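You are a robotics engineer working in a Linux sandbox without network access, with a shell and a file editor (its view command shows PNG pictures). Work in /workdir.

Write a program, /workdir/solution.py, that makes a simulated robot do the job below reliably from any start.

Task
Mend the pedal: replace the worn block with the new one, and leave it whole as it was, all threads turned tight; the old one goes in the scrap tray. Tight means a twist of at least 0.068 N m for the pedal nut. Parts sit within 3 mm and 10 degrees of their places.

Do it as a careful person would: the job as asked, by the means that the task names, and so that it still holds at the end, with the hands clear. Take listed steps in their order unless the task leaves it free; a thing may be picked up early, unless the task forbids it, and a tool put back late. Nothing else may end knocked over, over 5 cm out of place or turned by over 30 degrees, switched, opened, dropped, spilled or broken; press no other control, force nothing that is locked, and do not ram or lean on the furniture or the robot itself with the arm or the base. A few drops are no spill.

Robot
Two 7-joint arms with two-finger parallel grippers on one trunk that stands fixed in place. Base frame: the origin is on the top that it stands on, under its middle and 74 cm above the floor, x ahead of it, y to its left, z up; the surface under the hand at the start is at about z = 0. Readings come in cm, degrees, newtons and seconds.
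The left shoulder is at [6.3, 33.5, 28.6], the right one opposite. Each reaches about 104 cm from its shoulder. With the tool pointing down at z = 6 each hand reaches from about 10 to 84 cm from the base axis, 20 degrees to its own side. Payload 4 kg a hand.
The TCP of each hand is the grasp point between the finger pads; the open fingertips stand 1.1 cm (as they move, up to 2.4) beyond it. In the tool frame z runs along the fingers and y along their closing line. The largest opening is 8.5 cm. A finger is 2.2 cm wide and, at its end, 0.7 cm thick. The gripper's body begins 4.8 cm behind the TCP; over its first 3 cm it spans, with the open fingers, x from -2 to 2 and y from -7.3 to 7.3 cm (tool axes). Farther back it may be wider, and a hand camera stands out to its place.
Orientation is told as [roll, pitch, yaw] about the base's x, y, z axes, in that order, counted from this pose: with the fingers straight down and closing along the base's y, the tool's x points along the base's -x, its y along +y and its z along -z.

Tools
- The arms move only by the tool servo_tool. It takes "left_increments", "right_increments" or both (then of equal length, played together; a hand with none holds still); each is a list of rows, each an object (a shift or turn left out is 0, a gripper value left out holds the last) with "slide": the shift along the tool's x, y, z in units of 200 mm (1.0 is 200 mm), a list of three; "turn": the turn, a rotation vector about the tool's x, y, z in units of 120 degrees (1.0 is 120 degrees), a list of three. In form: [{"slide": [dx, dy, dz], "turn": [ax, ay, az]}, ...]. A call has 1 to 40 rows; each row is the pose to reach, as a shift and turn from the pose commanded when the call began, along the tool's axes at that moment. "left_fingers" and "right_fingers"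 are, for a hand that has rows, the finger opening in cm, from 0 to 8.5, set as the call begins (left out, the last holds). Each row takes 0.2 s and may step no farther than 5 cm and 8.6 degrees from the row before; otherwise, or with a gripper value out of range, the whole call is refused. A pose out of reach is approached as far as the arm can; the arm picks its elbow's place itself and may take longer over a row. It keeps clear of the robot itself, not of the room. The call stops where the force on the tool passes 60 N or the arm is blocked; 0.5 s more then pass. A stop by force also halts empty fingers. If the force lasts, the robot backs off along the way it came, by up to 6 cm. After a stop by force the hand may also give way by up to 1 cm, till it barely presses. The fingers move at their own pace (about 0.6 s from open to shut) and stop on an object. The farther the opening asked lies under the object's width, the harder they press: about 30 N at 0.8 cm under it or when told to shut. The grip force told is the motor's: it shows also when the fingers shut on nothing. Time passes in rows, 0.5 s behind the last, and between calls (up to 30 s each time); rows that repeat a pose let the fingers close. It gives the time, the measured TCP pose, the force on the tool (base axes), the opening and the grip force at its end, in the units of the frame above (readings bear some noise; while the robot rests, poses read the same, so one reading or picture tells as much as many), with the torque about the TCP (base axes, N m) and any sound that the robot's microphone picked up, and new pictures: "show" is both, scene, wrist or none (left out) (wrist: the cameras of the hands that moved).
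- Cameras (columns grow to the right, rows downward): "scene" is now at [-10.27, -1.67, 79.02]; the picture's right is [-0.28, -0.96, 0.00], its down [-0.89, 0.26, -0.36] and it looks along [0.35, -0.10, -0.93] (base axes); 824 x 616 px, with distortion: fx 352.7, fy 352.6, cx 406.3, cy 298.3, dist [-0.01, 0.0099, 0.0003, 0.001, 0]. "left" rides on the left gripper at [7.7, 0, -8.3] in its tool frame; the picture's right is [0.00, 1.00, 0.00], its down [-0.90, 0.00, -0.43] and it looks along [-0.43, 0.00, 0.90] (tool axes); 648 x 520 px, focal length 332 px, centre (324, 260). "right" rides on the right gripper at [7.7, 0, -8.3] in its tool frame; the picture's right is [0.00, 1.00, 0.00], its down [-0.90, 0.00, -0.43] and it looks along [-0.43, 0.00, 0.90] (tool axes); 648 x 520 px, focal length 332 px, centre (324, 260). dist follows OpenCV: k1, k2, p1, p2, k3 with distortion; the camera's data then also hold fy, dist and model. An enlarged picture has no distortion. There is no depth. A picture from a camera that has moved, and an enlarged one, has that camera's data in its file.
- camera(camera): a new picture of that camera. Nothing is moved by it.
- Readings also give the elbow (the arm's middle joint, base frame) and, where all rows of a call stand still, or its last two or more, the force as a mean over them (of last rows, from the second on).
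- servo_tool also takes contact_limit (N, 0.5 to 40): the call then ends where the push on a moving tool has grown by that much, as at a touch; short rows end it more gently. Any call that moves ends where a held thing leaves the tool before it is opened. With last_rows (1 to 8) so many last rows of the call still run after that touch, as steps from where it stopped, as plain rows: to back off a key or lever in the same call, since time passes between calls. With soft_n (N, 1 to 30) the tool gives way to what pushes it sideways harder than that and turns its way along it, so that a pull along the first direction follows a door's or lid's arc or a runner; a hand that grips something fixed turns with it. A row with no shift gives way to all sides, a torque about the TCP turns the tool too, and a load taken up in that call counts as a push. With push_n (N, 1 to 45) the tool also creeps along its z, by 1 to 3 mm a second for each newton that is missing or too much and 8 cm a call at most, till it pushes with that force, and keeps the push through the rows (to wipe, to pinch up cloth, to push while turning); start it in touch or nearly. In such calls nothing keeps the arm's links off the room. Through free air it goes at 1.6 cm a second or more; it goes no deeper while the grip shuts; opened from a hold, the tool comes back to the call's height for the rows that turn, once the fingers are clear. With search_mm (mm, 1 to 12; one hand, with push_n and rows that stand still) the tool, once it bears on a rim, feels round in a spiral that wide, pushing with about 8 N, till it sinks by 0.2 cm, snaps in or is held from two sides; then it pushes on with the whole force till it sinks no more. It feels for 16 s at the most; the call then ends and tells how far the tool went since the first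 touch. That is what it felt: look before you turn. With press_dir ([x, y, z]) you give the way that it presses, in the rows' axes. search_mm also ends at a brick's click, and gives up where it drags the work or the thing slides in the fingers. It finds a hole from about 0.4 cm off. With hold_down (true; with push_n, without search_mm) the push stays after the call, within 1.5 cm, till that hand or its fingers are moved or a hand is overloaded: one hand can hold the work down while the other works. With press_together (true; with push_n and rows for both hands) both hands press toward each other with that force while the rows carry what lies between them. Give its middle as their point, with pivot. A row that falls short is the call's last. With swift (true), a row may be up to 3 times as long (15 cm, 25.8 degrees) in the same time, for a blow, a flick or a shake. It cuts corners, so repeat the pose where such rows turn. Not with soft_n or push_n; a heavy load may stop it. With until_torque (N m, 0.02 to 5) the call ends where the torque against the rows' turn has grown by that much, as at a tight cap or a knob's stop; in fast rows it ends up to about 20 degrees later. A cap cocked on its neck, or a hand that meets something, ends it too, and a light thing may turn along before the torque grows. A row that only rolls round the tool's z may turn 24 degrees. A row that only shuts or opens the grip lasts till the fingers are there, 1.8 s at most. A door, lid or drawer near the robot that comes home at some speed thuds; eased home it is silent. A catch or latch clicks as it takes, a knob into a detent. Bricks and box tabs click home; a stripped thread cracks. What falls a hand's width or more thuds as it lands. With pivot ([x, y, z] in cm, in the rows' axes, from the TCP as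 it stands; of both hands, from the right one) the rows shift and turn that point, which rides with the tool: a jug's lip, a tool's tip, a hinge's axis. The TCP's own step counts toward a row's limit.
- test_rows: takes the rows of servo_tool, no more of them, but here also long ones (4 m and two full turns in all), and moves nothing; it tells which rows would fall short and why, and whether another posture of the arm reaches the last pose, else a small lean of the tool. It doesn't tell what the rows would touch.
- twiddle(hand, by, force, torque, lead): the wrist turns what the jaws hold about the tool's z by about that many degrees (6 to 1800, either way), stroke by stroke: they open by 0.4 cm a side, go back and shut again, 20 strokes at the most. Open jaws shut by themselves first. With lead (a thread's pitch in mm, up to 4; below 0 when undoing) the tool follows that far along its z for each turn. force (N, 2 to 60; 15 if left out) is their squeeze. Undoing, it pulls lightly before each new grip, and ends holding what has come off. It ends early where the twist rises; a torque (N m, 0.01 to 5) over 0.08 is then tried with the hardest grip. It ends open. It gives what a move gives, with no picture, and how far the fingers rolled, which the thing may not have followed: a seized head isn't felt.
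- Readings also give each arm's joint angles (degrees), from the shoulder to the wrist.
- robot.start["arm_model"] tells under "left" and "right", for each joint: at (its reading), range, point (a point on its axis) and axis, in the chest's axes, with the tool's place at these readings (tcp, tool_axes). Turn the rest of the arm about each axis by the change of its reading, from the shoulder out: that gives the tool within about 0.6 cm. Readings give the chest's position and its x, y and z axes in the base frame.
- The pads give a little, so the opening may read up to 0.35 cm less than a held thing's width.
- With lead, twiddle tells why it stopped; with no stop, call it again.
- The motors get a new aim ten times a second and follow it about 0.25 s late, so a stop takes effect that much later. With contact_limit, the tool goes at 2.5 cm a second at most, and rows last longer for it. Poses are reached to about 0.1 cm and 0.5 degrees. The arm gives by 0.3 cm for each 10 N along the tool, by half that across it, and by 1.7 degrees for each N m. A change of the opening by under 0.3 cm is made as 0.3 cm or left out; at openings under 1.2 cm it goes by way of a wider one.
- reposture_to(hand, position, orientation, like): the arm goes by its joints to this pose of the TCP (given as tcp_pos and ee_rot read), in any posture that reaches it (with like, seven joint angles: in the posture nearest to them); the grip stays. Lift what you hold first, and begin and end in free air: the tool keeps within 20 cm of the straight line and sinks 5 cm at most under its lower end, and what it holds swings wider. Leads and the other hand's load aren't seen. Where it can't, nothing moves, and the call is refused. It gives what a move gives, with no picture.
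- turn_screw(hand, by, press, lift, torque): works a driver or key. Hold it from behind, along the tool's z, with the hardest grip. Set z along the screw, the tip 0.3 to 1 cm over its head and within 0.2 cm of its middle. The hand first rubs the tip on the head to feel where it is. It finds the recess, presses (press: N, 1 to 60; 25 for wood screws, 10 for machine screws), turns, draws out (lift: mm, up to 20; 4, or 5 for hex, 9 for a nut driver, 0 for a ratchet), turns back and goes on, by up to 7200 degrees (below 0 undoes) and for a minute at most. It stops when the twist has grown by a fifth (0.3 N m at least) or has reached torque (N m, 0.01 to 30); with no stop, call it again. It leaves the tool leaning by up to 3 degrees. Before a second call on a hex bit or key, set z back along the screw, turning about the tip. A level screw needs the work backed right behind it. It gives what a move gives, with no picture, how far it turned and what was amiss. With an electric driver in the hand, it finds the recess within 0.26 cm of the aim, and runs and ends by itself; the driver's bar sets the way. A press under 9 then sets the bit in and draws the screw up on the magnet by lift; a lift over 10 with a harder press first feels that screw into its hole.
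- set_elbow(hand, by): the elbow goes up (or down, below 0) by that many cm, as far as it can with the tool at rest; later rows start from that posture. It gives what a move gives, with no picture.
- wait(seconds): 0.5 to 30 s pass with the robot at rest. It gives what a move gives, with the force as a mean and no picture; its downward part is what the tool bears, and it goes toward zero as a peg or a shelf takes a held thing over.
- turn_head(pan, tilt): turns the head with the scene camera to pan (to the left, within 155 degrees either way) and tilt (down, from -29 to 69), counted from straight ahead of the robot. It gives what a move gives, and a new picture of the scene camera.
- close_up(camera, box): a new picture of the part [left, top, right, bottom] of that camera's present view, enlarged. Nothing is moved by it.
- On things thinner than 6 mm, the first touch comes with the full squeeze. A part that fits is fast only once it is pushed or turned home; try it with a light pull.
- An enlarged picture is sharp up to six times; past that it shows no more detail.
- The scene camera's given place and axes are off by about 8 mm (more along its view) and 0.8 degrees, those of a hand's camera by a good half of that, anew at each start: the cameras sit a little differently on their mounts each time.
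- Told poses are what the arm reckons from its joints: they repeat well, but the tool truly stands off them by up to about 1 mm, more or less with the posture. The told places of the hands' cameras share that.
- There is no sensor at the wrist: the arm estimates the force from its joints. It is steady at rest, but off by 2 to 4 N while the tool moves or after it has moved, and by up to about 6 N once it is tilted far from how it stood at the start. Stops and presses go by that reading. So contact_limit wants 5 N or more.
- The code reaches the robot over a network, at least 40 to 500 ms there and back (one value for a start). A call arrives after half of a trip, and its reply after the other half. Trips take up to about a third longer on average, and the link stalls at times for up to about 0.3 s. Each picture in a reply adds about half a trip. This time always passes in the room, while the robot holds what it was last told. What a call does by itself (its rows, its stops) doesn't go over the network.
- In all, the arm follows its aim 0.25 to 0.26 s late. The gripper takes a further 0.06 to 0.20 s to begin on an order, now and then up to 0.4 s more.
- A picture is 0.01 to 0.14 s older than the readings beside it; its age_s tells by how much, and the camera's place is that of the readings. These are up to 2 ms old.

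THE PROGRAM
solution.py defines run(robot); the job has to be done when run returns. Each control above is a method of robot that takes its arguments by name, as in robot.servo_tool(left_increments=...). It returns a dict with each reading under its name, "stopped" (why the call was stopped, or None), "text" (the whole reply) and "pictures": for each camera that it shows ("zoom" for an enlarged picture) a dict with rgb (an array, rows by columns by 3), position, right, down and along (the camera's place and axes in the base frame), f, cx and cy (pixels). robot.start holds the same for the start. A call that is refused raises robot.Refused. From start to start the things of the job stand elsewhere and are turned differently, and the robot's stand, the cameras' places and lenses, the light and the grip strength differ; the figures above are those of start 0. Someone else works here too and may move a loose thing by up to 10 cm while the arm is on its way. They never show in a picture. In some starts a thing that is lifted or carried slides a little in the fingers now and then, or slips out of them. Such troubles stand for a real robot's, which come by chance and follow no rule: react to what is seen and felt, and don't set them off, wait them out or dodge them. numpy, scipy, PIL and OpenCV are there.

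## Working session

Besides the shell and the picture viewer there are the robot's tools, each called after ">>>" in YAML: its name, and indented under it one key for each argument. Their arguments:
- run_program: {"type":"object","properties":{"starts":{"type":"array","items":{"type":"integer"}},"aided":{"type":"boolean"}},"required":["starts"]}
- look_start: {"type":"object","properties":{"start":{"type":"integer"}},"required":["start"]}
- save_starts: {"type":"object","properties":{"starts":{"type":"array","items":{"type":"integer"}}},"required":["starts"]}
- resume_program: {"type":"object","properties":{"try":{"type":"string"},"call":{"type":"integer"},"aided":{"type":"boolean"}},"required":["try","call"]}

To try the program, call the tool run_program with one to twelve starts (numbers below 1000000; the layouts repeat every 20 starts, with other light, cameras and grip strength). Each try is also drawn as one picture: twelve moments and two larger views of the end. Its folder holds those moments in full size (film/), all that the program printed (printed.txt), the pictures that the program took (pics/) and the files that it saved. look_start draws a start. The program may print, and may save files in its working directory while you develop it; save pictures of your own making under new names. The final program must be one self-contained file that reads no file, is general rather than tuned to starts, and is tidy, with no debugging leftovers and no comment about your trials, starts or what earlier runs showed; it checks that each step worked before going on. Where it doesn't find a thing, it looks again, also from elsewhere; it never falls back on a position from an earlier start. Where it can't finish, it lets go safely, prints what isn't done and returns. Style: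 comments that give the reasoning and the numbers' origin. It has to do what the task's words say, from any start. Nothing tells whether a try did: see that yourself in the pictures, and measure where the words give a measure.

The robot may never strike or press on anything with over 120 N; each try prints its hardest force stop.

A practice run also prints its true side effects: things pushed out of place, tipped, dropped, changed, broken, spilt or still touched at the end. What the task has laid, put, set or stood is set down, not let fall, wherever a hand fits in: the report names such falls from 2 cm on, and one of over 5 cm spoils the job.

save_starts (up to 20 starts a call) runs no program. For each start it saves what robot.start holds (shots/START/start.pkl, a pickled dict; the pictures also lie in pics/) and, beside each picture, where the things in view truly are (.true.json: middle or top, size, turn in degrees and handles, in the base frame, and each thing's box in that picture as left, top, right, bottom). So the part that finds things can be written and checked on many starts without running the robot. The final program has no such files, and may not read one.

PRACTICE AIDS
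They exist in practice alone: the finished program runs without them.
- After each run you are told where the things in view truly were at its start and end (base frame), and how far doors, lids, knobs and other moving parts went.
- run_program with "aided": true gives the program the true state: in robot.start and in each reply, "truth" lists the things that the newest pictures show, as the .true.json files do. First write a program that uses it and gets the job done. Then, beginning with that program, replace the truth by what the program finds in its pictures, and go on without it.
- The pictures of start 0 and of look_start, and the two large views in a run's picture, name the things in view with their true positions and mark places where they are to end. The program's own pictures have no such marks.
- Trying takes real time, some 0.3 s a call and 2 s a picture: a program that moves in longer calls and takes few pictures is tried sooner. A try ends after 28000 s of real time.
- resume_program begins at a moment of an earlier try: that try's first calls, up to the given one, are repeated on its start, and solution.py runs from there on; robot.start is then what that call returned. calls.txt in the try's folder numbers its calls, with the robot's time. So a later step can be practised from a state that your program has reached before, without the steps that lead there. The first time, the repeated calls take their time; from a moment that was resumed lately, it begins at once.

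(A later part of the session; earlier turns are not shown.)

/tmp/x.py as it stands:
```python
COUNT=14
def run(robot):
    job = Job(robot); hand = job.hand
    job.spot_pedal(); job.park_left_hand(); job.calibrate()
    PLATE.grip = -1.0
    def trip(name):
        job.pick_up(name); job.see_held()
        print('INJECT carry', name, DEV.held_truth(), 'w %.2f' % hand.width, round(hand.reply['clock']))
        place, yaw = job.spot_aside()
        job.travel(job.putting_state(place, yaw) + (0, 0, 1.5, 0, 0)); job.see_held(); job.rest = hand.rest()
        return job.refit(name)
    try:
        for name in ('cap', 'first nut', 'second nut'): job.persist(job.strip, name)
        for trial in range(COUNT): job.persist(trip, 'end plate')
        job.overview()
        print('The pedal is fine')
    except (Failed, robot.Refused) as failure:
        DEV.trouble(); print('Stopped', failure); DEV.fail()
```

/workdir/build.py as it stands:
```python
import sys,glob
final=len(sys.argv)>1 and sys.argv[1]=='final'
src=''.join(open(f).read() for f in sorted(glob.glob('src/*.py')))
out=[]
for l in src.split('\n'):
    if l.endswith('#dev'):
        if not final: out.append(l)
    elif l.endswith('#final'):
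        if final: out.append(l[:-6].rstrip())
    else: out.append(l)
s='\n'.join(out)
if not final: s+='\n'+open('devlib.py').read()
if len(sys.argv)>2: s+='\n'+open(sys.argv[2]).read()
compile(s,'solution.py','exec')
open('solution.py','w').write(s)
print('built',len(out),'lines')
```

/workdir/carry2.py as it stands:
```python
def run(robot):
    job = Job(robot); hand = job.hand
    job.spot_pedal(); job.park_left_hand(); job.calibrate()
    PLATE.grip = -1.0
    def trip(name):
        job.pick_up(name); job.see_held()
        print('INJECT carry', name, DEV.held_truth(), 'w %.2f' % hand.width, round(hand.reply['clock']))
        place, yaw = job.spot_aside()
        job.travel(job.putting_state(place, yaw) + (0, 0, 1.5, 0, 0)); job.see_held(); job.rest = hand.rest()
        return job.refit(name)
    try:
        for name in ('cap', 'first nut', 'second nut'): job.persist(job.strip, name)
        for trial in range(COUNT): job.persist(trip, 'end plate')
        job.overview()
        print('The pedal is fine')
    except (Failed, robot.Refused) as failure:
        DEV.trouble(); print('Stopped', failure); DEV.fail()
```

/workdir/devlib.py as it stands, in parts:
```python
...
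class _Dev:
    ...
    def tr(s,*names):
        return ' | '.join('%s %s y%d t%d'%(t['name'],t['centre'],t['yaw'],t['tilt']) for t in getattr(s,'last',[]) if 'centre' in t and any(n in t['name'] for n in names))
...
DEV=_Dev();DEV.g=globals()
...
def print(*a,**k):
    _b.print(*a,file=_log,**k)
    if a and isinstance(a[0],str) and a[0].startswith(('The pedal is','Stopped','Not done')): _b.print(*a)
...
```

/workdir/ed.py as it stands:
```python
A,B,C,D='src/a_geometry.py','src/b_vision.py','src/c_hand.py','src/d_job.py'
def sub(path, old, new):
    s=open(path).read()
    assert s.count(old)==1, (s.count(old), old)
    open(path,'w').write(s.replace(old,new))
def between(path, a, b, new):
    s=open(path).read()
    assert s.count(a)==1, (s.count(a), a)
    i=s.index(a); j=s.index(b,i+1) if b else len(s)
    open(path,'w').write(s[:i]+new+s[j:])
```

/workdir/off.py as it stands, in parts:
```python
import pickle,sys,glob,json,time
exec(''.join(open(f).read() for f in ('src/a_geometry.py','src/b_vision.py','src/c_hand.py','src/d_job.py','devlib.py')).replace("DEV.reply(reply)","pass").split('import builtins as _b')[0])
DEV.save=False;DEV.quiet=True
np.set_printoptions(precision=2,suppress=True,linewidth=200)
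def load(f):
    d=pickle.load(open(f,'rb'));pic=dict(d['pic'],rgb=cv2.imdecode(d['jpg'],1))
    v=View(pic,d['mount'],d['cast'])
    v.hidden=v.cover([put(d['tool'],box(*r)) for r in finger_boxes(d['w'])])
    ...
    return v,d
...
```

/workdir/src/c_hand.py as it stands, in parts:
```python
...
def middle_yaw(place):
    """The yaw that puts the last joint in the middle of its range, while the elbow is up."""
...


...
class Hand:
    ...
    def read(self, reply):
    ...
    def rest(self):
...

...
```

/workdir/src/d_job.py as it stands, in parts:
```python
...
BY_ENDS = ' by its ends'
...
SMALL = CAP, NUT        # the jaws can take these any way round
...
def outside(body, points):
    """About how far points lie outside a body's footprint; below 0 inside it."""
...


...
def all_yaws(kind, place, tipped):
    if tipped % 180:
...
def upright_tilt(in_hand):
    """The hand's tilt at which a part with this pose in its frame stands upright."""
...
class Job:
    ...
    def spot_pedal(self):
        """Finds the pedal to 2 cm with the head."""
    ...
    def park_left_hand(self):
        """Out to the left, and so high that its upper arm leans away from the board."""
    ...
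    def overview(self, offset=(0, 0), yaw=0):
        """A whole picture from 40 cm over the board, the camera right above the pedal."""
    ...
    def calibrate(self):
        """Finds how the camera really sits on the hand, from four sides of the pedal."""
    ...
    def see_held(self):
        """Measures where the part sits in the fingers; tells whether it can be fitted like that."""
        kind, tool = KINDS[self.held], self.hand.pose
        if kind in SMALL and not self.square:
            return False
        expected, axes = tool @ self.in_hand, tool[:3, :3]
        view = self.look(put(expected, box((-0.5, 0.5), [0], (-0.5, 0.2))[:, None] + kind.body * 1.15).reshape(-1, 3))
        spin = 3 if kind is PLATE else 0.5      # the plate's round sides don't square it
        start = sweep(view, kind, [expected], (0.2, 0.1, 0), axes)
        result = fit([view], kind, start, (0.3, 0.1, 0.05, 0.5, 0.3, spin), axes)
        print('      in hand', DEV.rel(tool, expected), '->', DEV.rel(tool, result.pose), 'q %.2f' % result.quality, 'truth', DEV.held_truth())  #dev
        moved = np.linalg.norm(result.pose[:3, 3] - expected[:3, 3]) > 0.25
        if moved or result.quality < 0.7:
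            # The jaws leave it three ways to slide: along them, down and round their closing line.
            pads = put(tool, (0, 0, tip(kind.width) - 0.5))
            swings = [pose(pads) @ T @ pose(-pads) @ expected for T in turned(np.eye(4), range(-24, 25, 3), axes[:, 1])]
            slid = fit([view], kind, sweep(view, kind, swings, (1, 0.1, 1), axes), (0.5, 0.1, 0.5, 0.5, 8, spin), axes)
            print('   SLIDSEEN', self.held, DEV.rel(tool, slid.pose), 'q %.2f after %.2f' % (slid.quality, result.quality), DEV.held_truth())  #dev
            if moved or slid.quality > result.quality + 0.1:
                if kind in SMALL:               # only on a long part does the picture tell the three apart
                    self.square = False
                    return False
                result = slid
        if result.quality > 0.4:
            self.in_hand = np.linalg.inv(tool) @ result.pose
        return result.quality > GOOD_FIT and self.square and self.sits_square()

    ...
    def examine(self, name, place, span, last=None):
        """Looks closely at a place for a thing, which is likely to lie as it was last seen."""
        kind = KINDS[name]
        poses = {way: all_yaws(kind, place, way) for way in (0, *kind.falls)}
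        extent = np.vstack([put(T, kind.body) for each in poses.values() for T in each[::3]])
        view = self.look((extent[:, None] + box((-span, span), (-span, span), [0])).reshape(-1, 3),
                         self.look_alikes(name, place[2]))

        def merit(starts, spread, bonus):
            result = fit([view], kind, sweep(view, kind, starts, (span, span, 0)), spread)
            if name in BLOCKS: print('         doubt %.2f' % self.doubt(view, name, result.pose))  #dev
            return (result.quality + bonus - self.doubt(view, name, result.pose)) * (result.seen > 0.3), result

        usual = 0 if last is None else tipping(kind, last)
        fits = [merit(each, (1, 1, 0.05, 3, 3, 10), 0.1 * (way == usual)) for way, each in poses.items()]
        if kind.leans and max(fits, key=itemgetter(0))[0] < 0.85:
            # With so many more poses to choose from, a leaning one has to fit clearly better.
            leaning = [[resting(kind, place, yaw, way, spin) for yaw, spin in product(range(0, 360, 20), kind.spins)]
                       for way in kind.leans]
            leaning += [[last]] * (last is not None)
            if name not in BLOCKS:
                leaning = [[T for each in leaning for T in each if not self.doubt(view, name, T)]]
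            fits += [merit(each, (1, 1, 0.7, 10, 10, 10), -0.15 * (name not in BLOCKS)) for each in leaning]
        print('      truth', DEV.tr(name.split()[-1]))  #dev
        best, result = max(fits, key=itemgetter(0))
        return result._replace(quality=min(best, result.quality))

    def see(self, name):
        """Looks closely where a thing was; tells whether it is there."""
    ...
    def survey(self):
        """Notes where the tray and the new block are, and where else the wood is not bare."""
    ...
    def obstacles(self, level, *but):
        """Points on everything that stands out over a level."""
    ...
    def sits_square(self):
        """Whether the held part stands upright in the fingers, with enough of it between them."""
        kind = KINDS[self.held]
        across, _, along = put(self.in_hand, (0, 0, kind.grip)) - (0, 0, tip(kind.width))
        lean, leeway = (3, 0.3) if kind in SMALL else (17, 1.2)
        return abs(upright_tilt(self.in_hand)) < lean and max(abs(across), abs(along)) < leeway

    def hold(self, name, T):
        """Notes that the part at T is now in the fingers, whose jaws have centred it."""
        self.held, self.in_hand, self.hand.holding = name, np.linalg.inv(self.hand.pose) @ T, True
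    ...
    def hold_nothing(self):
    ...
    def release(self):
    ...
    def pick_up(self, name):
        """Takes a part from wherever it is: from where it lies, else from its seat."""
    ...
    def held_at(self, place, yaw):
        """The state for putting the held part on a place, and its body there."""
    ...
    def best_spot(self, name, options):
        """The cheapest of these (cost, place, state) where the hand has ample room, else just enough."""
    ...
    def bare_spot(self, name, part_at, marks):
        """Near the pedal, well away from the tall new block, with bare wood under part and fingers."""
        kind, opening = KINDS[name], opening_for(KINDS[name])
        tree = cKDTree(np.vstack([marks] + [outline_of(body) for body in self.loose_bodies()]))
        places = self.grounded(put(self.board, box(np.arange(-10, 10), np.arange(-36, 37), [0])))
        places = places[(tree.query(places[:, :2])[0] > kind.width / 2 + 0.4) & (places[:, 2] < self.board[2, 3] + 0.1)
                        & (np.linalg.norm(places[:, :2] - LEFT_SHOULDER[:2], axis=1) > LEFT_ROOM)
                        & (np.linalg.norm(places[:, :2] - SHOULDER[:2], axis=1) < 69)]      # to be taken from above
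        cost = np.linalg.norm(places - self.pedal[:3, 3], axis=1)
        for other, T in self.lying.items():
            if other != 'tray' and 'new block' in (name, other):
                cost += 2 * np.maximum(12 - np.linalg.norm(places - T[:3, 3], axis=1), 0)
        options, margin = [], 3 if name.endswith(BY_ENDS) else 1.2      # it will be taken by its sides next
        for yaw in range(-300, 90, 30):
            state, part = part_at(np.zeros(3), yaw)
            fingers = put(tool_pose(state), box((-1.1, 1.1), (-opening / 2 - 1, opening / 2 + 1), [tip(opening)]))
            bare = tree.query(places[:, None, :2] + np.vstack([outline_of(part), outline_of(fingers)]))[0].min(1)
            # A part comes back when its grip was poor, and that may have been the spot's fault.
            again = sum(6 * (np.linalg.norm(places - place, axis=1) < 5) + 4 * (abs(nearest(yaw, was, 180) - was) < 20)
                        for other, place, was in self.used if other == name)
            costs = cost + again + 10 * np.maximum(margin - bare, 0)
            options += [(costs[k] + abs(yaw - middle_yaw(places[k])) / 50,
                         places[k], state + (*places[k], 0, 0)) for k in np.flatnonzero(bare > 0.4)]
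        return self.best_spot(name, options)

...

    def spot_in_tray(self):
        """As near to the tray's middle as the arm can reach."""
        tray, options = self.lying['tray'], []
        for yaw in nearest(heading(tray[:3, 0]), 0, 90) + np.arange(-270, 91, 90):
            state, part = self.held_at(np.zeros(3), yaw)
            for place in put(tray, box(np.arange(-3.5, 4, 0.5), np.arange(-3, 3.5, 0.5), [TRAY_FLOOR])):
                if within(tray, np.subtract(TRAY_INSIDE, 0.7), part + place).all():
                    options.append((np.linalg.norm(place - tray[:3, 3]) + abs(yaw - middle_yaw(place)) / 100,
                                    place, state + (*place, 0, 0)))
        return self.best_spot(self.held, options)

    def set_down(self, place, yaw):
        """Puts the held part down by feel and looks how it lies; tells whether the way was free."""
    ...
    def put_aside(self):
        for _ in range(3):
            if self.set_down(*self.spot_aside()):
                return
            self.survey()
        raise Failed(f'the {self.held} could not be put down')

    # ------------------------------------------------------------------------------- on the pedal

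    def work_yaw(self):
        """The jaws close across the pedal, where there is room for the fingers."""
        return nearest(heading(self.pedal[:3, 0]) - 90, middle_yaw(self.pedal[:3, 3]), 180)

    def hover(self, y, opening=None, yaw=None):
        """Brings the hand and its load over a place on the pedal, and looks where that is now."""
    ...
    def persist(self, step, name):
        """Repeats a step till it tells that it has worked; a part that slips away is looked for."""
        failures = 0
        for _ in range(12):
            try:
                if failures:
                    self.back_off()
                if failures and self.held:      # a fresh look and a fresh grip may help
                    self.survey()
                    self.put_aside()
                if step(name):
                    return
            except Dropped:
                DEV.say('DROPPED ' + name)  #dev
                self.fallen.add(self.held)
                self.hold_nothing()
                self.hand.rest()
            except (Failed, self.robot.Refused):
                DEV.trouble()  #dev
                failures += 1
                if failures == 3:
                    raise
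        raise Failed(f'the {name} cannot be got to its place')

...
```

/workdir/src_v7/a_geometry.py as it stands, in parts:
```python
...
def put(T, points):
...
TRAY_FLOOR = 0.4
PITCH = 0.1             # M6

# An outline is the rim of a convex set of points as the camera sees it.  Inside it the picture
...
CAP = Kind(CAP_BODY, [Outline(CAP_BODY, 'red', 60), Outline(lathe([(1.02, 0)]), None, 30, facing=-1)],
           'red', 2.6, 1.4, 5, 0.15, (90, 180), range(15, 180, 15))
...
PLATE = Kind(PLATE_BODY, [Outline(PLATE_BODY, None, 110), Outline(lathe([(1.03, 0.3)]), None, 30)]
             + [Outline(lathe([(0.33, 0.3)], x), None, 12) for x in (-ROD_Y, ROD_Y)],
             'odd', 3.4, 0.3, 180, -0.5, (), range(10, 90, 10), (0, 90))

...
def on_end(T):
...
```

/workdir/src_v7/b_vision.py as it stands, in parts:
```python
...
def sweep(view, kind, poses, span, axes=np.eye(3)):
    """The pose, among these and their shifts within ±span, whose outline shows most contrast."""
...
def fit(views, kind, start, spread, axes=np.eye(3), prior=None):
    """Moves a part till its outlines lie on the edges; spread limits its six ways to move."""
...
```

```bash
cd /workdir; cp -r src src_v8; python3 - <<'E'
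from ed import *
sub(D,"""        spin = 3 if kind is PLATE else 0.5      # the plate's round sides don't square it
""","""        spin, roll = (3, 8) if kind is PLATE else (0.5, 0.5)    # the plate's thin, round edges don't square it
""")
sub(D,"if moved or result.quality < 0.7:","if moved or result.quality < 0.75:")
sub(D,"""            slid = fit([view], kind, sweep(view, kind, swings, (1, 0.1, 1), axes), (0.5, 0.1, 0.5, 0.5, 8, spin), axes)
""","""            start = sweep(view, kind, swings, (1, 0.1, 1), axes)
            slid = fit([view], kind, start, (0.5, 0.1, 0.5, roll, 8, spin), axes)
""")
sub(D,"""        lean, leeway = (3, 0.3) if kind in SMALL else (17, 1.2)
        return abs(upright_tilt(self.in_hand)) < lean and max(abs(across), abs(along)) < leeway
""","""        lean, leeway = (3, 0.3) if kind in SMALL else (17, 1.2)
        # The hand can tilt to make up for a lean; a plate that has rolled would flip when it is pushed.
        rolled = abs(self.in_hand[1, 2]) > np.sin(np.radians(5))
        return abs(upright_tilt(self.in_hand)) < lean and max(abs(across), abs(along)) < leeway and not rolled
""")
sub(D,"""                self.fallen.add(self.held)
                self.hold_nothing()
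                self.hand.rest()
""","""                self.fallen.add(self.held)
                self.release()                  # the fingers may have closed on something else
""")
E
python3 build.py dev; cat wtest.py | head -40; ls runs/058_start113/k*_f08[89].pkl runs/058_start113/k*_f09*.pkl runs/058_start7/k*_f09*.pkl runs/058_start7/k*_f10*.pkl
```

```text
built 1811 lines
import sys
exec(open('off.py').read())
from multiprocessing import Pool
NAME=sys.argv[1]
def cases():
    out=[];seen={}
    for f in sorted(sum([glob.glob('runs/%s_start*/k*.pkl'%r) for r in sys.argv[2].split(',')],[])):
        d=pickle.load(open(f,'rb'))
        t=[t for t in d['truth'] if t['name']==NAME and 'centre' in t]
        if not t or d['held']==NAME or t[0]['centre'][2]>8 or d['pic']['f']<340: continue
        t=t[0];c=np.array(t['centre'])
        P=d['pic'];q=(c-P['position'])@np.column_stack([P[a] for a in ('right','down','along')])
        px=q[:2]/q[2]*P['f']+(P['cx'],P['cy']);r=4.5*P['f']/q[2]
        if not(r<px[0]<648-r and r<px[1]<520-r) or q[2]<24: continue
        key=(f.split('/')[1],tuple((c/1.5).round()),round(t['tilt']/15))
        seen[key]=seen.get(key,0)+1
        if seen[key]<=(3 if 5<t['tilt']%90<85 else 1): out.append(f)
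    return out
class FakeHand: pass
def one(f):
    v,d=load(f);t=d['T'][NAME];c=np.array(t['centre'])
    j=Job.__new__(Job);j.pedal=d['pedal'];j.held=None;j.seated=set();j.seats={'worn block':(-3.3,4.7)};j.leaflet=j.pedal@pose((25,0,-0.9));j.lying={k:T for k,T in d['lying'].items() if k!=NAME}
    j.board=j.pedal@pose((-0.5,0,0))
    def look(points,hide):
        v.hidden=np.maximum(v.hidden,v.cover(list(hide)));return v
    j.look=look
    px=v.project(c);place=j.grounded(np.append(v.at_height(px,j.board[2,3]+2)[:2],0))+(0.5,-0.5,0)
    allf=[];DEV.fit=lambda views,kind,r:allf.append(r)
    t0=time.time();r=j.examine(NAME,place,3.04)
    if r.quality<=0.85:
        r=max(r,j.examine(NAME,np.append(v.at_height(px,j.board[2,3]+4.8)[:2],j.board[2,3]+2.8)+(0.5,-0.5,0),3.04),key=lambda r:r.quality)
    got=put(r.pose,(0,0,3.8));tilt=np.degrees(np.arccos(abs(r.pose[2,2])))
    tt=min(t['tilt'],180-t['tilt'])
    cv2.imwrite('v/w_%s_%s.jpg'%(f.split('/')[1],f.split('/')[2][:4]),DEV.overlay(v,KINDS[NAME],r.pose)[...,::-1])
    return f,c,tt,got,tilt,r.quality,r.seen,' | '.join('%s t%d q%.2f'%((put(x.pose,(0,0,3.8))-c).round(1),np.degrees(np.arccos(abs(x.pose[2,2]))),x.quality) for x in allf[2:]),time.time()-t0
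import builtins
if __name__=='__main__':
    fs=cases();P=builtins.print;builtins.print=lambda *a,**k:None
    with Pool(2) as p: res=p.map(one,fs)
    ok=0
runs/058_start113/k066_f088.pkl
runs/058_start113/k067_f089.pkl
runs/058_start113/k068_f091.pkl
runs/058_start113/k069_f093.pkl
runs/058_start113/k070_f094.pkl
runs/058_start113/k071_f096.pkl
runs/058_start113/k072_f096.pkl
runs/058_start113/k073_f097.pkl
runs/058_start113/k074_f099.pkl
runs/058_start113/k075_f099.pkl
runs/058_start7/k052_f090.pkl
runs/058_start7/k053_f092.pkl
runs/058_start7/k054_f094.pkl
runs/058_start7/k055_f096.pkl
runs/058_start7/k056_f098.pkl
runs/058_start7/k057_f100.pkl
runs/058_start7/k058_f101.pkl
runs/058_start7/k059_f103.pkl
runs/058_start7/k060_f103.pkl
runs/058_start7/k061_f105.pkl
runs/058_start7/k062_f107.pkl
runs/058_start7/k063_f109.pkl
runs/058_start7/k551_f1001.pkl
runs/058_start7/k552_f1003.pkl
runs/058_start7/k553_f1003.pkl
runs/058_start7/k554_f1005.pkl
runs/058_start7/k555_f1007.pkl
runs/058_start7/k556_f1009.pkl
runs/058_start7/k557_f1011.pkl
runs/058_start7/k558_f1013.pkl
runs/058_start7/k559_f1015.pkl
runs/058_start7/k560_f1017.pkl
runs/058_start7/k561_f1019.pkl
runs/058_start7/k562_f1021.pkl
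runs/058_start7/k563_f1023.pkl
runs/058_start7/k564_f1025.pkl
runs/058_start7/k565_f1025.pkl
runs/058_start7/k566_f1027.pkl
runs/058_start7/k567_f1029.pkl
runs/058_start7/k568_f1031.pkl
runs/058_start7/k569_f1033.pkl
runs/058_start7/k570_f1035.pkl
runs/058_start7/k571_f1037.pkl
runs/058_start7/k572_f1039.pkl
runs/058_start7/k573_f1041.pkl
runs/058_start7/k574_f1043.pkl
runs/058_start7/k575_f1045.pkl
runs/058_start7/k576_f1047.pkl
runs/058_start7/k577_f1049.pkl
runs/058_start7/k578_f1051.pkl
runs/058_start7/k579_f1051.pkl
runs/058_start7/k580_f1053.pkl
runs/058_start7/k581_f1055.pkl
runs/058_start7/k582_f1057.pkl
runs/058_start7/k583_f1059.pkl
runs/058_start7/k584_f1061.pkl
runs/058_start7/k585_f1063.pkl
runs/058_start7/k586_f1065.pkl
runs/058_start7/k587_f1067.pkl
runs/058_start7/k588_f1069.pkl
runs/058_start7/k589_f1071.pkl
runs/058_start7/k590_f1073.pkl
runs/058_start7/k591_f1075.pkl
runs/058_start7/k592_f1077.pkl
runs/058_start7/k593_f1077.pkl
runs/058_start7/k594_f1079.pkl
runs/058_start7/k595_f1081.pkl
runs/058_start7/k596_f1083.pkl
runs/058_start7/k597_f1085.pkl
runs/058_start7/k598_f1087.pkl
runs/058_start7/k599_f1089.pkl
runs/058_start7/k600_f1091.pkl
runs/058_start7/k601_f1093.pkl
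runs/058_start7/k602_f1095.pkl
runs/058_start7/k603_f1097.pkl
runs/058_start7/k604_f1099.pkl
runs/058_start7/k605_f1099.pkl
```

```bash
cd /workdir; cat off.py; cat > htest.py <<'E'
import sys
exec(open('off.py').read())
from multiprocessing import Pool
import builtins
def cases():
    out=[]
    for f in sorted(sum([glob.glob('runs/%s_start*/k*.pkl'%r) for r in sys.argv[1].split(',')],[])):
        if int(f.split('/k')[1].split('_')[0])>260: continue
        d=pickle.load(open(f,'rb'))
        if d['held']!='end plate': continue
        P=d['pic']
        q=(put(d['tool'],d['in_hand'][:3,3])-P['position'])@np.column_stack([P[a] for a in ('right','down','along')])
        px=q[:2]/q[2]*P['f']+(P['cx'],P['cy'])
        t=[t for t in d['truth'] if t['name']=='end plate']
        if P['f']>340 and 200<px[1]<400 and t: out.append(f)
    return out
class FakeHand: pass
def one(f):
    v,d=load(f);t=d['T']['end plate']
    j=Job.__new__(Job);j.held='end plate';j.in_hand=d['in_hand'];j.square=True;j.hand=FakeHand();j.hand.pose=d['tool'];j.hand.tilt=0
    j.look=lambda *a:v;DEV.held_truth=lambda:'';DEV.rel=lambda *a:'';q=[];DEV.fit=lambda views,kind,r:q.append(round(r.quality,2))
    ok=j.see_held();T=d['tool']@j.in_hand
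    return f,ok,t['tilt'],round(np.degrees(np.arccos(T[2,2])),1),round(np.degrees(np.arcsin(j.in_hand[1,2])),1),q
if __name__=='__main__':
    fs=cases();P=builtins.print;builtins.print=lambda *a,**k:None
    with Pool(2) as p: res=p.map(one,fs)
    P(len(res))
    for r in res:
        if not r[1] or r[2]>2 or len(r[5])>1: P(r)
E
python3 htest.py 058 2>&1 | tail -50
```

```text
import pickle,sys,glob,json,time
exec(''.join(open(f).read() for f in ('src/a_geometry.py','src/b_vision.py','src/c_hand.py','src/d_job.py','devlib.py')).replace("DEV.reply(reply)","pass").split('import builtins as _b')[0])
DEV.save=False;DEV.quiet=True
np.set_printoptions(precision=2,suppress=True,linewidth=200)
def load(f):
    d=pickle.load(open(f,'rb'));pic=dict(d['pic'],rgb=cv2.imdecode(d['jpg'],1))
    v=View(pic,d['mount'],d['cast'])
    v.hidden=v.cover([put(d['tool'],box(*r)) for r in finger_boxes(d['w'])])
    d['T']={t['name']:t for t in d['truth'] if 'centre' in t}
    return v,d
def show(v,kind,T,f='v/o.png'): cv2.imwrite(f,DEV.overlay(v,kind,T)[...,::-1])
199
('runs/058_start113/k049_f069.pkl', np.False_, 5, np.float64(0.5), np.float64(0.1), [np.float64(0.43), np.float64(0.36)])
('runs/058_start113/k050_f071.pkl', True, 5, np.float64(4.2), np.float64(4.3), [np.float64(0.62), np.float64(0.89)])
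('runs/058_start113/k067_f089.pkl', False, 11, np.float64(10.4), np.float64(-10.3), [np.float64(0.32), np.float64(0.83)])
('runs/058_start113/k068_f091.pkl', False, 11, np.float64(10.3), np.float64(-10.2), [np.float64(0.57), np.float64(0.83)])
('runs/058_start113/k070_f094.pkl', False, 11, np.float64(10.5), np.float64(-10.6), [np.float64(0.61), np.float64(0.85)])
('runs/058_start130/k034_f054.pkl', True, 1, np.float64(0.7), np.float64(-0.8), [np.float64(0.67), np.float64(0.89)])
('runs/058_start130/k055_f076.pkl', True, 3, np.float64(2.4), np.float64(-2.4), [np.float64(0.6), np.float64(0.93)])
('runs/058_start130/k056_f078.pkl', True, 3, np.float64(0.7), np.float64(-0.7), [np.float64(0.94)])
('runs/058_start130/k058_f080.pkl', True, 2, np.float64(1.8), np.float64(-2.0), [np.float64(0.93), np.float64(0.93)])
('runs/058_start130/k073_f096.pkl', True, 4, np.float64(3.6), np.float64(3.6), [np.float64(0.39), np.float64(0.96)])
('runs/058_start130/k074_f098.pkl', True, 4, np.float64(0.4), np.float64(0.1), [np.float64(0.88)])
('runs/058_start130/k076_f100.pkl', True, 7, np.float64(0.6), np.float64(0.4), [np.float64(0.79)])
('runs/058_start130/k082_f106.pkl', True, 4, np.float64(1.2), np.float64(-1.0), [np.float64(0.89)])
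('runs/058_start130/k088_f112.pkl', True, 1, np.float64(1.7), np.float64(-1.6), [np.float64(0.33), np.float64(0.86)])
('runs/058_start130/k109_f134.pkl', True, 1, np.float64(1.4), np.float64(1.1), [np.float64(0.72), np.float64(0.93)])
('runs/058_start19/k040_f059.pkl', True, 4, np.float64(0.5), np.float64(0.5), [np.float64(0.78)])
('runs/058_start19/k041_f060.pkl', True, 4, np.float64(0.8), np.float64(0.8), [np.float64(0.87)])
('runs/058_start19/k043_f062.pkl', True, 4, np.float64(1.5), np.float64(1.1), [np.float64(0.92)])
('runs/058_start19/k055_f074.pkl', np.False_, 1, np.float64(0.2), np.float64(0.2), [np.float64(0.7), np.float64(0.26)])
('runs/058_start19/k177_f236.pkl', True, 3, np.float64(0.9), np.float64(0.7), [np.float64(0.84)])
('runs/058_start19/k206_f275.pkl', True, 3, np.float64(0.7), np.float64(0.9), [np.float64(0.9)])
('runs/058_start19/k207_f276.pkl', True, 0, np.float64(0.5), np.float64(0.2), [np.float64(0.63), np.float64(0.87)])
('runs/058_start19/k230_f300.pkl', True, 1, np.float64(0.9), np.float64(1.0), [np.float64(0.64), np.float64(0.9)])
('runs/058_start7/k054_f094.pkl', False, 9, np.float64(8.5), np.float64(-7.0), [np.float64(0.39), np.float64(0.81)])
('runs/058_start7/k055_f096.pkl', False, 12, np.float64(11.9), np.float64(-12.1), [np.float64(0.58), np.float64(0.9)])
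('runs/058_start7/k056_f098.pkl', False, 12, np.float64(12.0), np.float64(-12.1), [np.float64(0.6), np.float64(0.9)])
('runs/058_start7/k058_f101.pkl', False, 14, np.float64(13.3), np.float64(-12.2), [np.float64(0.6), np.float64(0.9)])
```

```bash
cd /workdir; python3 - <<'E'
from ed import *
sub(D,"""            start = sweep(view, kind, swings, (1, 0.1, 1), axes)
            slid = fit([view], kind, start, (0.5, 0.1, 0.5, roll, 8, spin), axes)
""","""            slid = max((fit([view], kind, start, (0.5, 0.1, 0.5, roll, 8, spin), axes)
                        for start in (sweep(view, kind, swings, (1, 0.1, 1), axes), result.pose)),
                       key=attrgetter('quality'))
""")
sub(D,"self.fallen.add(self.held)","self.fallen.add(self.held.removesuffix(BY_ENDS))")
E
python3 htest.py 058 2>&1 | grep -E 'False|^[0-9]'; cp -r src src_v9
python3 - <<'E'
from ed import *
sub(A,"'odd', 3.4, 0.3, 180, -0.5,","'odd', 3.4, 0.3, 180, -0.8,")
sub(A,"""PITCH = 0.1             # M6
""","""ON_CAP = 1.26           # laid on the loose cap, the plate rests this high, with its hole on the dome
PITCH = 0.1             # M6
""")
sub(D,"""        fits = [merit(each, (1, 1, 0.05, 3, 3, 10), 0.1 * (way == usual)) for way, each in poses.items()]
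""","""        fits = [merit(each, (1, 1, 0.05, 3, 3, 10), 0.1 * (way == usual)) for way, each in poses.items()]
        if kind is PLATE and last is None:
            fits.append(merit(all_yaws(kind, place + (0, 0, ON_CAP), 0), (1, 1, 0.05, 3, 3, 10), 0))
""")
sub(D,"""            if other != 'tray' and 'new block' in (name, other):
                cost += 2 * np.maximum(12 - np.linalg.norm(places - T[:3, 3], axis=1), 0)
""","""            apart = 0 if other == 'tray' else 12 if 'new block' in (name, other) else 7 * (other == 'cap')
            cost += 2 * np.maximum(apart - np.linalg.norm(places - T[:3, 3], axis=1), 0)
""")
sub(D,'''"""Near the pedal, well away from the tall new block, with bare wood under part and fingers."""''',
'''"""Near the pedal, with bare wood under part and fingers; well away from the new block, which
        is tall, and from the cap, which is to bear the plate."""''')
sub(D,'''    def spot_in_tray(self):
''','''    def spot_on_cap(self):
        """Off the bare board the plate can be taken only with the very tips of the fingers; on
        the cap they reach past it.  None if there is no room."""
        place, options = self.lying['cap'][:3, 3] + (0, 0, ON_CAP), []
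        points = self.obstacles(self.board[2, 3], 'cap')
        for yaw in range(-300, 90, 15):
            state, part = self.held_at(place, yaw)
            room = outside(part, points).min()
            if room > 0.5:
                options.append((abs(yaw - middle_yaw(place)) / 100 - min(room, 3), place, state))
        with suppress(Failed):
            return self.best_spot(self.held, options)
        return None

    def spot_in_tray(self):
''')
sub(D,'''        self.survey()
        self.pick_up(name)
        self.put_aside()
        return True
''','''        self.survey()
        if 'cap' in self.lying: print('   CAP near', self.lying['cap'][:3, 3].round(2))  #dev
        stand = name == 'end plate' and self.see('cap') and on_end(self.lying['cap'])
        if 'cap' in self.lying: print('   CAP far ', self.lying['cap'][:3, 3].round(2))  #dev
        self.pick_up(name)
        spot = stand and 'cap' in self.lying and self.spot_on_cap()
        if not (spot and self.set_down(*spot)):
            self.put_aside()
        return True
''')
E
cat > capstand.py <<'E'
def run(robot):
    job = Job(robot); hand = job.hand
    job.spot_pedal(); job.park_left_hand(); job.calibrate()
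    try:
        for name in ('cap', 'first nut', 'second nut'): job.persist(job.strip, name)
        for trial in range(COUNT):
            job.persist(job.strip, 'end plate')
            print('INJECT laid', DEV.tr('plate', 'cap'), job.lying.get('end plate', np.eye(4))[:3, 2:].T.round(2).tolist())
            job.persist(job.refit, 'end plate')
        job.overview()
        print('The pedal is fine')
    except (Failed, robot.Refused) as failure:
        DEV.trouble(); print('Stopped', failure); DEV.fail()
E
(echo "COUNT=4"; cat capstand.py) > /tmp/x.py && python3 build.py dev /tmp/x.py
```

```text
199
('runs/058_start113/k067_f089.pkl', False, 11, np.float64(10.4), np.float64(-10.3), [np.float64(0.32), np.float64(0.83), np.float64(0.81)])
('runs/058_start113/k068_f091.pkl', False, 11, np.float64(10.3), np.float64(-10.2), [np.float64(0.57), np.float64(0.83), np.float64(0.83)])
('runs/058_start113/k070_f094.pkl', False, 11, np.float64(10.5), np.float64(-10.6), [np.float64(0.61), np.float64(0.85), np.float64(0.86)])
('runs/058_start7/k054_f094.pkl', False, 9, np.float64(9.0), np.float64(-7.6), [np.float64(0.39), np.float64(0.81), np.float64(0.92)])
('runs/058_start7/k055_f096.pkl', False, 12, np.float64(11.9), np.float64(-12.0), [np.float64(0.58), np.float64(0.9), np.float64(0.9)])
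('runs/058_start7/k056_f098.pkl', False, 12, np.float64(12.0), np.float64(-12.1), [np.float64(0.6), np.float64(0.9), np.float64(0.9)])
('runs/058_start7/k058_f101.pkl', False, 14, np.float64(13.3), np.float64(-12.2), [np.float64(0.6), np.float64(0.9), np.float64(0.9)])
built 1835 lines
```

>>> run_program:
  starts: [7,19,113,130,2,16]
  aided: true

```text
start 7: the program ran to its end; ended at 706 s after 330 calls; force stops 0; side effects: none; picture: runs/059_start7/film.png
truly, at the start (base frame, cm): rubber block middle [23.5, 21.3, 9.4], turned -90.0 degrees; new block middle [24.5, 9.9, 4.7], turned -1.0 degrees; end plate middle [23.5, 18.0, 13.3], turned -90.0 degrees; pedal nut middle [23.5, 21.3, 14.0], turned -90.0 degrees; pedal nut middle [23.5, 14.7, 14.0], turned -90.0 degrees; pedal cap middle [23.5, 18.0, 14.2], turned -90.0 degrees; worn block middle [23.5, 14.7, 9.4], turned -90.0 degrees; ped scrap top [23.0, 1.5, 1.3], turned -90.0 degrees; pedal leaflet middle [47.0, 8.5, 13.3], turned -92.0 degrees; scrap tray middle [23.0, 1.5, 2.3], turned -90.0 degrees; pedal body middle [23.5, 18.0, 7.5], turned -90.0 degrees; pedal board middle [23.0, 18.0, 0.8], turned -90.0 degrees
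truly, at the end (base frame, cm): rubber block middle [23.6, 21.2, 9.4], turned -90.0 degrees; new block middle [24.5, 9.9, 4.7], turned -1.0 degrees; end plate middle [23.6, 17.9, 13.4], turned -90.0 degrees; pedal nut middle [32.0, -18.0, 0.6], turned -91.0 degrees; pedal nut middle [21.9, -8.0, 0.6], turned -180.0 degrees; pedal cap middle [29.2, 29.5, 1.6], turned -178.0 degrees; worn block middle [23.6, 14.6, 9.4], turned -90.0 degrees; ped scrap top [23.0, 1.5, 1.3], turned -90.0 degrees; pedal body middle [23.6, 17.9, 7.5], turned -90.0 degrees; pedal leaflet middle [47.0, 8.5, 13.3], turned -92.0 degrees; pedal board middle [23.0, 18.0, 0.8], turned -90.0 degrees; scrap tray middle [23.0, 1.5, 2.3], turned -90.0 degrees
The pedal is fine

start 19: the program ran to its end; ended at 592 s after 422 calls; force stops 0; side effects: none; picture: runs/059_start19/film.png
truly, at the start (base frame, cm): rubber block middle [28.5, 11.3, 9.4], turned -90.0 degrees; new block middle [29.9, 16.7, 4.7], turned -134.0 degrees; end plate middle [28.5, 8.0, 13.3], turned -90.0 degrees; pedal nut middle [28.5, 11.3, 14.0], turned -90.0 degrees; pedal nut middle [28.5, 4.7, 14.0], turned -90.0 degrees; pedal cap middle [28.5, 8.0, 14.2], turned -90.0 degrees; worn block middle [28.5, 4.7, 9.4], turned -90.0 degrees; ped scrap top [28.0, -8.5, 1.3], turned -90.0 degrees; pedal leaflet middle [49.4, 9.8, 13.3], turned -89.0 degrees; scrap tray middle [28.0, -8.5, 2.3], turned -90.0 degrees; pedal body middle [28.5, 8.0, 7.5], turned -90.0 degrees; pedal board middle [28.0, 8.0, 0.8], turned -90.0 degrees
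truly, at the end (base frame, cm): rubber block middle [28.5, 11.3, 9.4], turned -90.0 degrees; new block middle [21.9, 1.0, 4.7], turned 0.0 degrees; end plate middle [34.5, 11.0, 1.1], turned -96.0 degrees; pedal nut middle [29.9, -17.9, 0.6], turned -1.0 degrees; pedal nut middle [21.0, 18.1, 1.5], turned -90.0 degrees; pedal cap middle [32.9, 26.0, 1.6], turned -121.0 degrees; worn block middle [28.5, 4.7, 9.4], turned -90.0 degrees; ped scrap top [28.0, -8.5, 1.3], turned -90.0 degrees; pedal leaflet middle [49.4, 9.8, 13.3], turned -89.0 degrees; pedal body middle [28.5, 8.0, 7.5], turned -90.0 degrees; pedal board middle [28.0, 8.0, 0.8], turned -90.0 degrees; scrap tray middle [28.0, -8.5, 2.3], turned -90.0 degrees
Stopped there is no room to grasp the end plate

start 113: the program ran to its end; ended at 752 s after 334 calls; force stops 0; side effects: none; picture: runs/059_start113/film.png
truly, at the start (base frame, cm): rubber block middle [28.5, 11.3, 9.4], turned -90.0 degrees; new block middle [36.4, 25.0, 4.7], turned -55.0 degrees; end plate middle [28.5, 8.0, 13.3], turned -90.0 degrees; pedal nut middle [28.5, 11.3, 14.0], turned -90.0 degrees; pedal nut middle [28.5, 4.7, 14.0], turned -90.0 degrees; pedal cap middle [28.5, 8.0, 14.2], turned -90.0 degrees; worn block middle [28.5, 4.7, 9.4], turned -90.0 degrees; ped scrap top [28.0, -8.5, 1.3], turned -90.0 degrees; pedal leaflet middle [51.1, 2.9, 13.3], turned -92.0 degrees; scrap tray middle [28.0, -8.5, 2.3], turned -90.0 degrees; pedal body middle [28.5, 8.0, 7.5], turned -90.0 degrees; pedal board middle [28.0, 8.0, 0.8], turned -90.0 degrees
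truly, at the end (base frame, cm): rubber block middle [28.6, 11.3, 9.4], turned -90.0 degrees; new block middle [36.4, 25.0, 4.7], turned -55.0 degrees; end plate middle [28.6, 8.0, 13.4], turned -90.0 degrees; pedal nut middle [34.0, 19.0, 1.5], turned 180.0 degrees; pedal nut middle [25.1, 28.0, 1.5], turned 30.0 degrees; pedal cap middle [30.0, -18.0, 0.7], turned -90.0 degrees; worn block middle [28.6, 4.7, 9.4], turned -90.0 degrees; ped scrap top [28.0, -8.5, 1.3], turned -90.0 degrees; pedal leaflet middle [51.1, 2.9, 13.3], turned -92.0 degrees; pedal body middle [28.6, 8.0, 7.5], turned -90.0 degrees; pedal board middle [28.0, 8.0, 0.8], turned -90.0 degrees; scrap tray middle [28.0, -8.5, 2.3], turned -90.0 degrees
The pedal is fine

start 130: the program ran to its end; ended at 706 s after 365 calls; force stops 0; side effects: none; picture: runs/059_start130/film.png
truly, at the start (base frame, cm): rubber block middle [23.5, 11.3, 9.4], turned -90.0 degrees; new block middle [29.2, 19.1, 4.7], turned -31.0 degrees; end plate middle [23.5, 8.0, 13.3], turned -90.0 degrees; pedal nut middle [23.5, 11.3, 14.0], turned -90.0 degrees; pedal nut middle [23.5, 4.7, 14.0], turned -90.0 degrees; pedal cap middle [23.5, 8.0, 14.2], turned -90.0 degrees; worn block middle [23.5, 4.7, 9.4], turned -90.0 degrees; ped scrap top [23.0, -8.5, 1.3], turned -90.0 degrees; pedal leaflet middle [47.5, 1.2, 13.3], turned -88.0 degrees; scrap tray middle [23.0, -8.5, 2.3], turned -90.0 degrees; pedal body middle [23.5, 8.0, 7.5], turned -90.0 degrees; pedal board middle [23.0, 8.0, 0.8], turned -90.0 degrees
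truly, at the end (base frame, cm): rubber block middle [23.6, 11.2, 9.4], turned -90.0 degrees; new block middle [29.2, 19.1, 4.7], turned -31.0 degrees; end plate middle [23.6, 7.9, 13.4], turned 90.0 degrees; pedal nut middle [32.0, -21.1, 0.6], turned 60.0 degrees; pedal nut middle [30.0, -18.1, 0.6], turned 0.0 degrees; pedal cap middle [23.9, 27.6, 1.6], turned -90.0 degrees; worn block middle [23.6, 4.6, 9.4], turned -90.0 degrees; ped scrap top [23.0, -8.5, 1.3], turned -90.0 degrees; pedal body middle [23.6, 7.9, 7.5], turned -90.0 degrees; pedal leaflet middle [47.5, 1.2, 13.3], turned -88.0 degrees; pedal board middle [23.0, 8.0, 0.8], turned -90.0 degrees; scrap tray middle [23.0, -8.5, 2.3], turned -90.0 degrees
The pedal is fine

start 2: the program ran to its end; ended at 771 s after 407 calls; force stops 0; side effects: none; picture: runs/059_start2/film.png
truly, at the start (base frame, cm): rubber block middle [28.5, 6.3, 9.4], turned -90.0 degrees; new block middle [35.2, 3.7, 4.7], turned 100.0 degrees; end plate middle [28.5, 3.0, 13.3], turned -90.0 degrees; pedal nut middle [28.5, 6.3, 14.0], turned -90.0 degrees; pedal nut middle [28.5, -0.3, 14.0], turned -90.0 degrees; pedal cap middle [28.5, 3.0, 14.2], turned -90.0 degrees; worn block middle [28.5, -0.3, 9.4], turned -90.0 degrees; ped scrap top [28.0, -13.5, 1.3], turned -90.0 degrees; pedal leaflet middle [53.2, 8.8, 13.3], turned -100.0 degrees; scrap tray middle [28.0, -13.5, 2.3], turned -90.0 degrees; pedal body middle [28.5, 3.0, 7.5], turned -90.0 degrees; pedal board middle [28.0, 3.0, 0.8], turned -90.0 degrees
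truly, at the end (base frame, cm): rubber block middle [28.5, 6.3, 9.4], turned -90.0 degrees; new block middle [35.2, 3.7, 4.7], turned 100.0 degrees; end plate middle [28.5, 3.0, 13.4], turned -90.0 degrees; pedal nut middle [30.8, 22.0, 1.5], turned -60.0 degrees; pedal nut middle [27.8, 20.0, 1.5], turned -120.0 degrees; pedal cap middle [34.0, 15.7, 1.6], turned -151.0 degrees; worn block middle [28.5, -0.3, 9.4], turned -90.0 degrees; ped scrap top [28.0, -13.5, 1.3], turned -90.0 degrees; pedal body middle [28.5, 3.0, 7.5], turned -90.0 degrees; pedal leaflet middle [53.2, 8.8, 13.3], turned -100.0 degrees; pedal board middle [28.0, 3.0, 0.8], turned -90.0 degrees; scrap tray middle [28.0, -13.5, 2.3], turned -90.0 degrees
The pedal is fine

start 16: the program ran to its end; ended at 725 s after 336 calls; force stops 0; side effects: none; picture: runs/059_start16/film.png
truly, at the start (base frame, cm): rubber block middle [23.5, 1.3, 9.4], turned -90.0 degrees; new block middle [30.7, -4.2, 4.7], turned 109.0 degrees; end plate middle [23.5, -2.0, 13.3], turned -90.0 degrees; pedal nut middle [23.5, 1.3, 14.0], turned -90.0 degrees; pedal nut middle [23.5, -5.3, 14.0], turned -90.0 degrees; pedal cap middle [23.5, -2.0, 14.2], turned -90.0 degrees; worn block middle [23.5, -5.3, 9.4], turned -90.0 degrees; ped scrap top [23.0, -18.5, 1.3], turned -90.0 degrees; pedal leaflet middle [48.2, -5.8, 13.3], turned -90.0 degrees; pedal body middle [23.5, -2.0, 7.5], turned -90.0 degrees; scrap tray middle [23.0, -18.5, 2.3], turned -90.0 degrees; pedal board middle [23.0, -2.0, 0.8], turned -90.0 degrees
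truly, at the end (base frame, cm): rubber block middle [23.6, 1.3, 9.4], turned -90.0 degrees; new block middle [30.7, -4.2, 4.7], turned 109.0 degrees; end plate middle [23.6, -1.9, 13.4], turned -90.0 degrees; pedal nut middle [28.9, 17.1, 1.5], turned -61.0 degrees; pedal nut middle [25.0, 16.0, 1.5], turned 29.0 degrees; pedal cap middle [28.9, 9.8, 1.6], turned -178.0 degrees; worn block middle [23.6, -5.2, 9.4], turned -90.0 degrees; ped scrap top [23.0, -18.5, 1.3], turned -90.0 degrees; pedal body middle [23.6, -1.9, 7.5], turned -90.0 degrees; pedal leaflet middle [48.2, -5.8, 13.3], turned -90.0 degrees; pedal board middle [23.0, -2.0, 0.8], turned -90.0 degrees; scrap tray middle [23.0, -18.5, 2.3], turned -90.0 degrees
The pedal is fine
```

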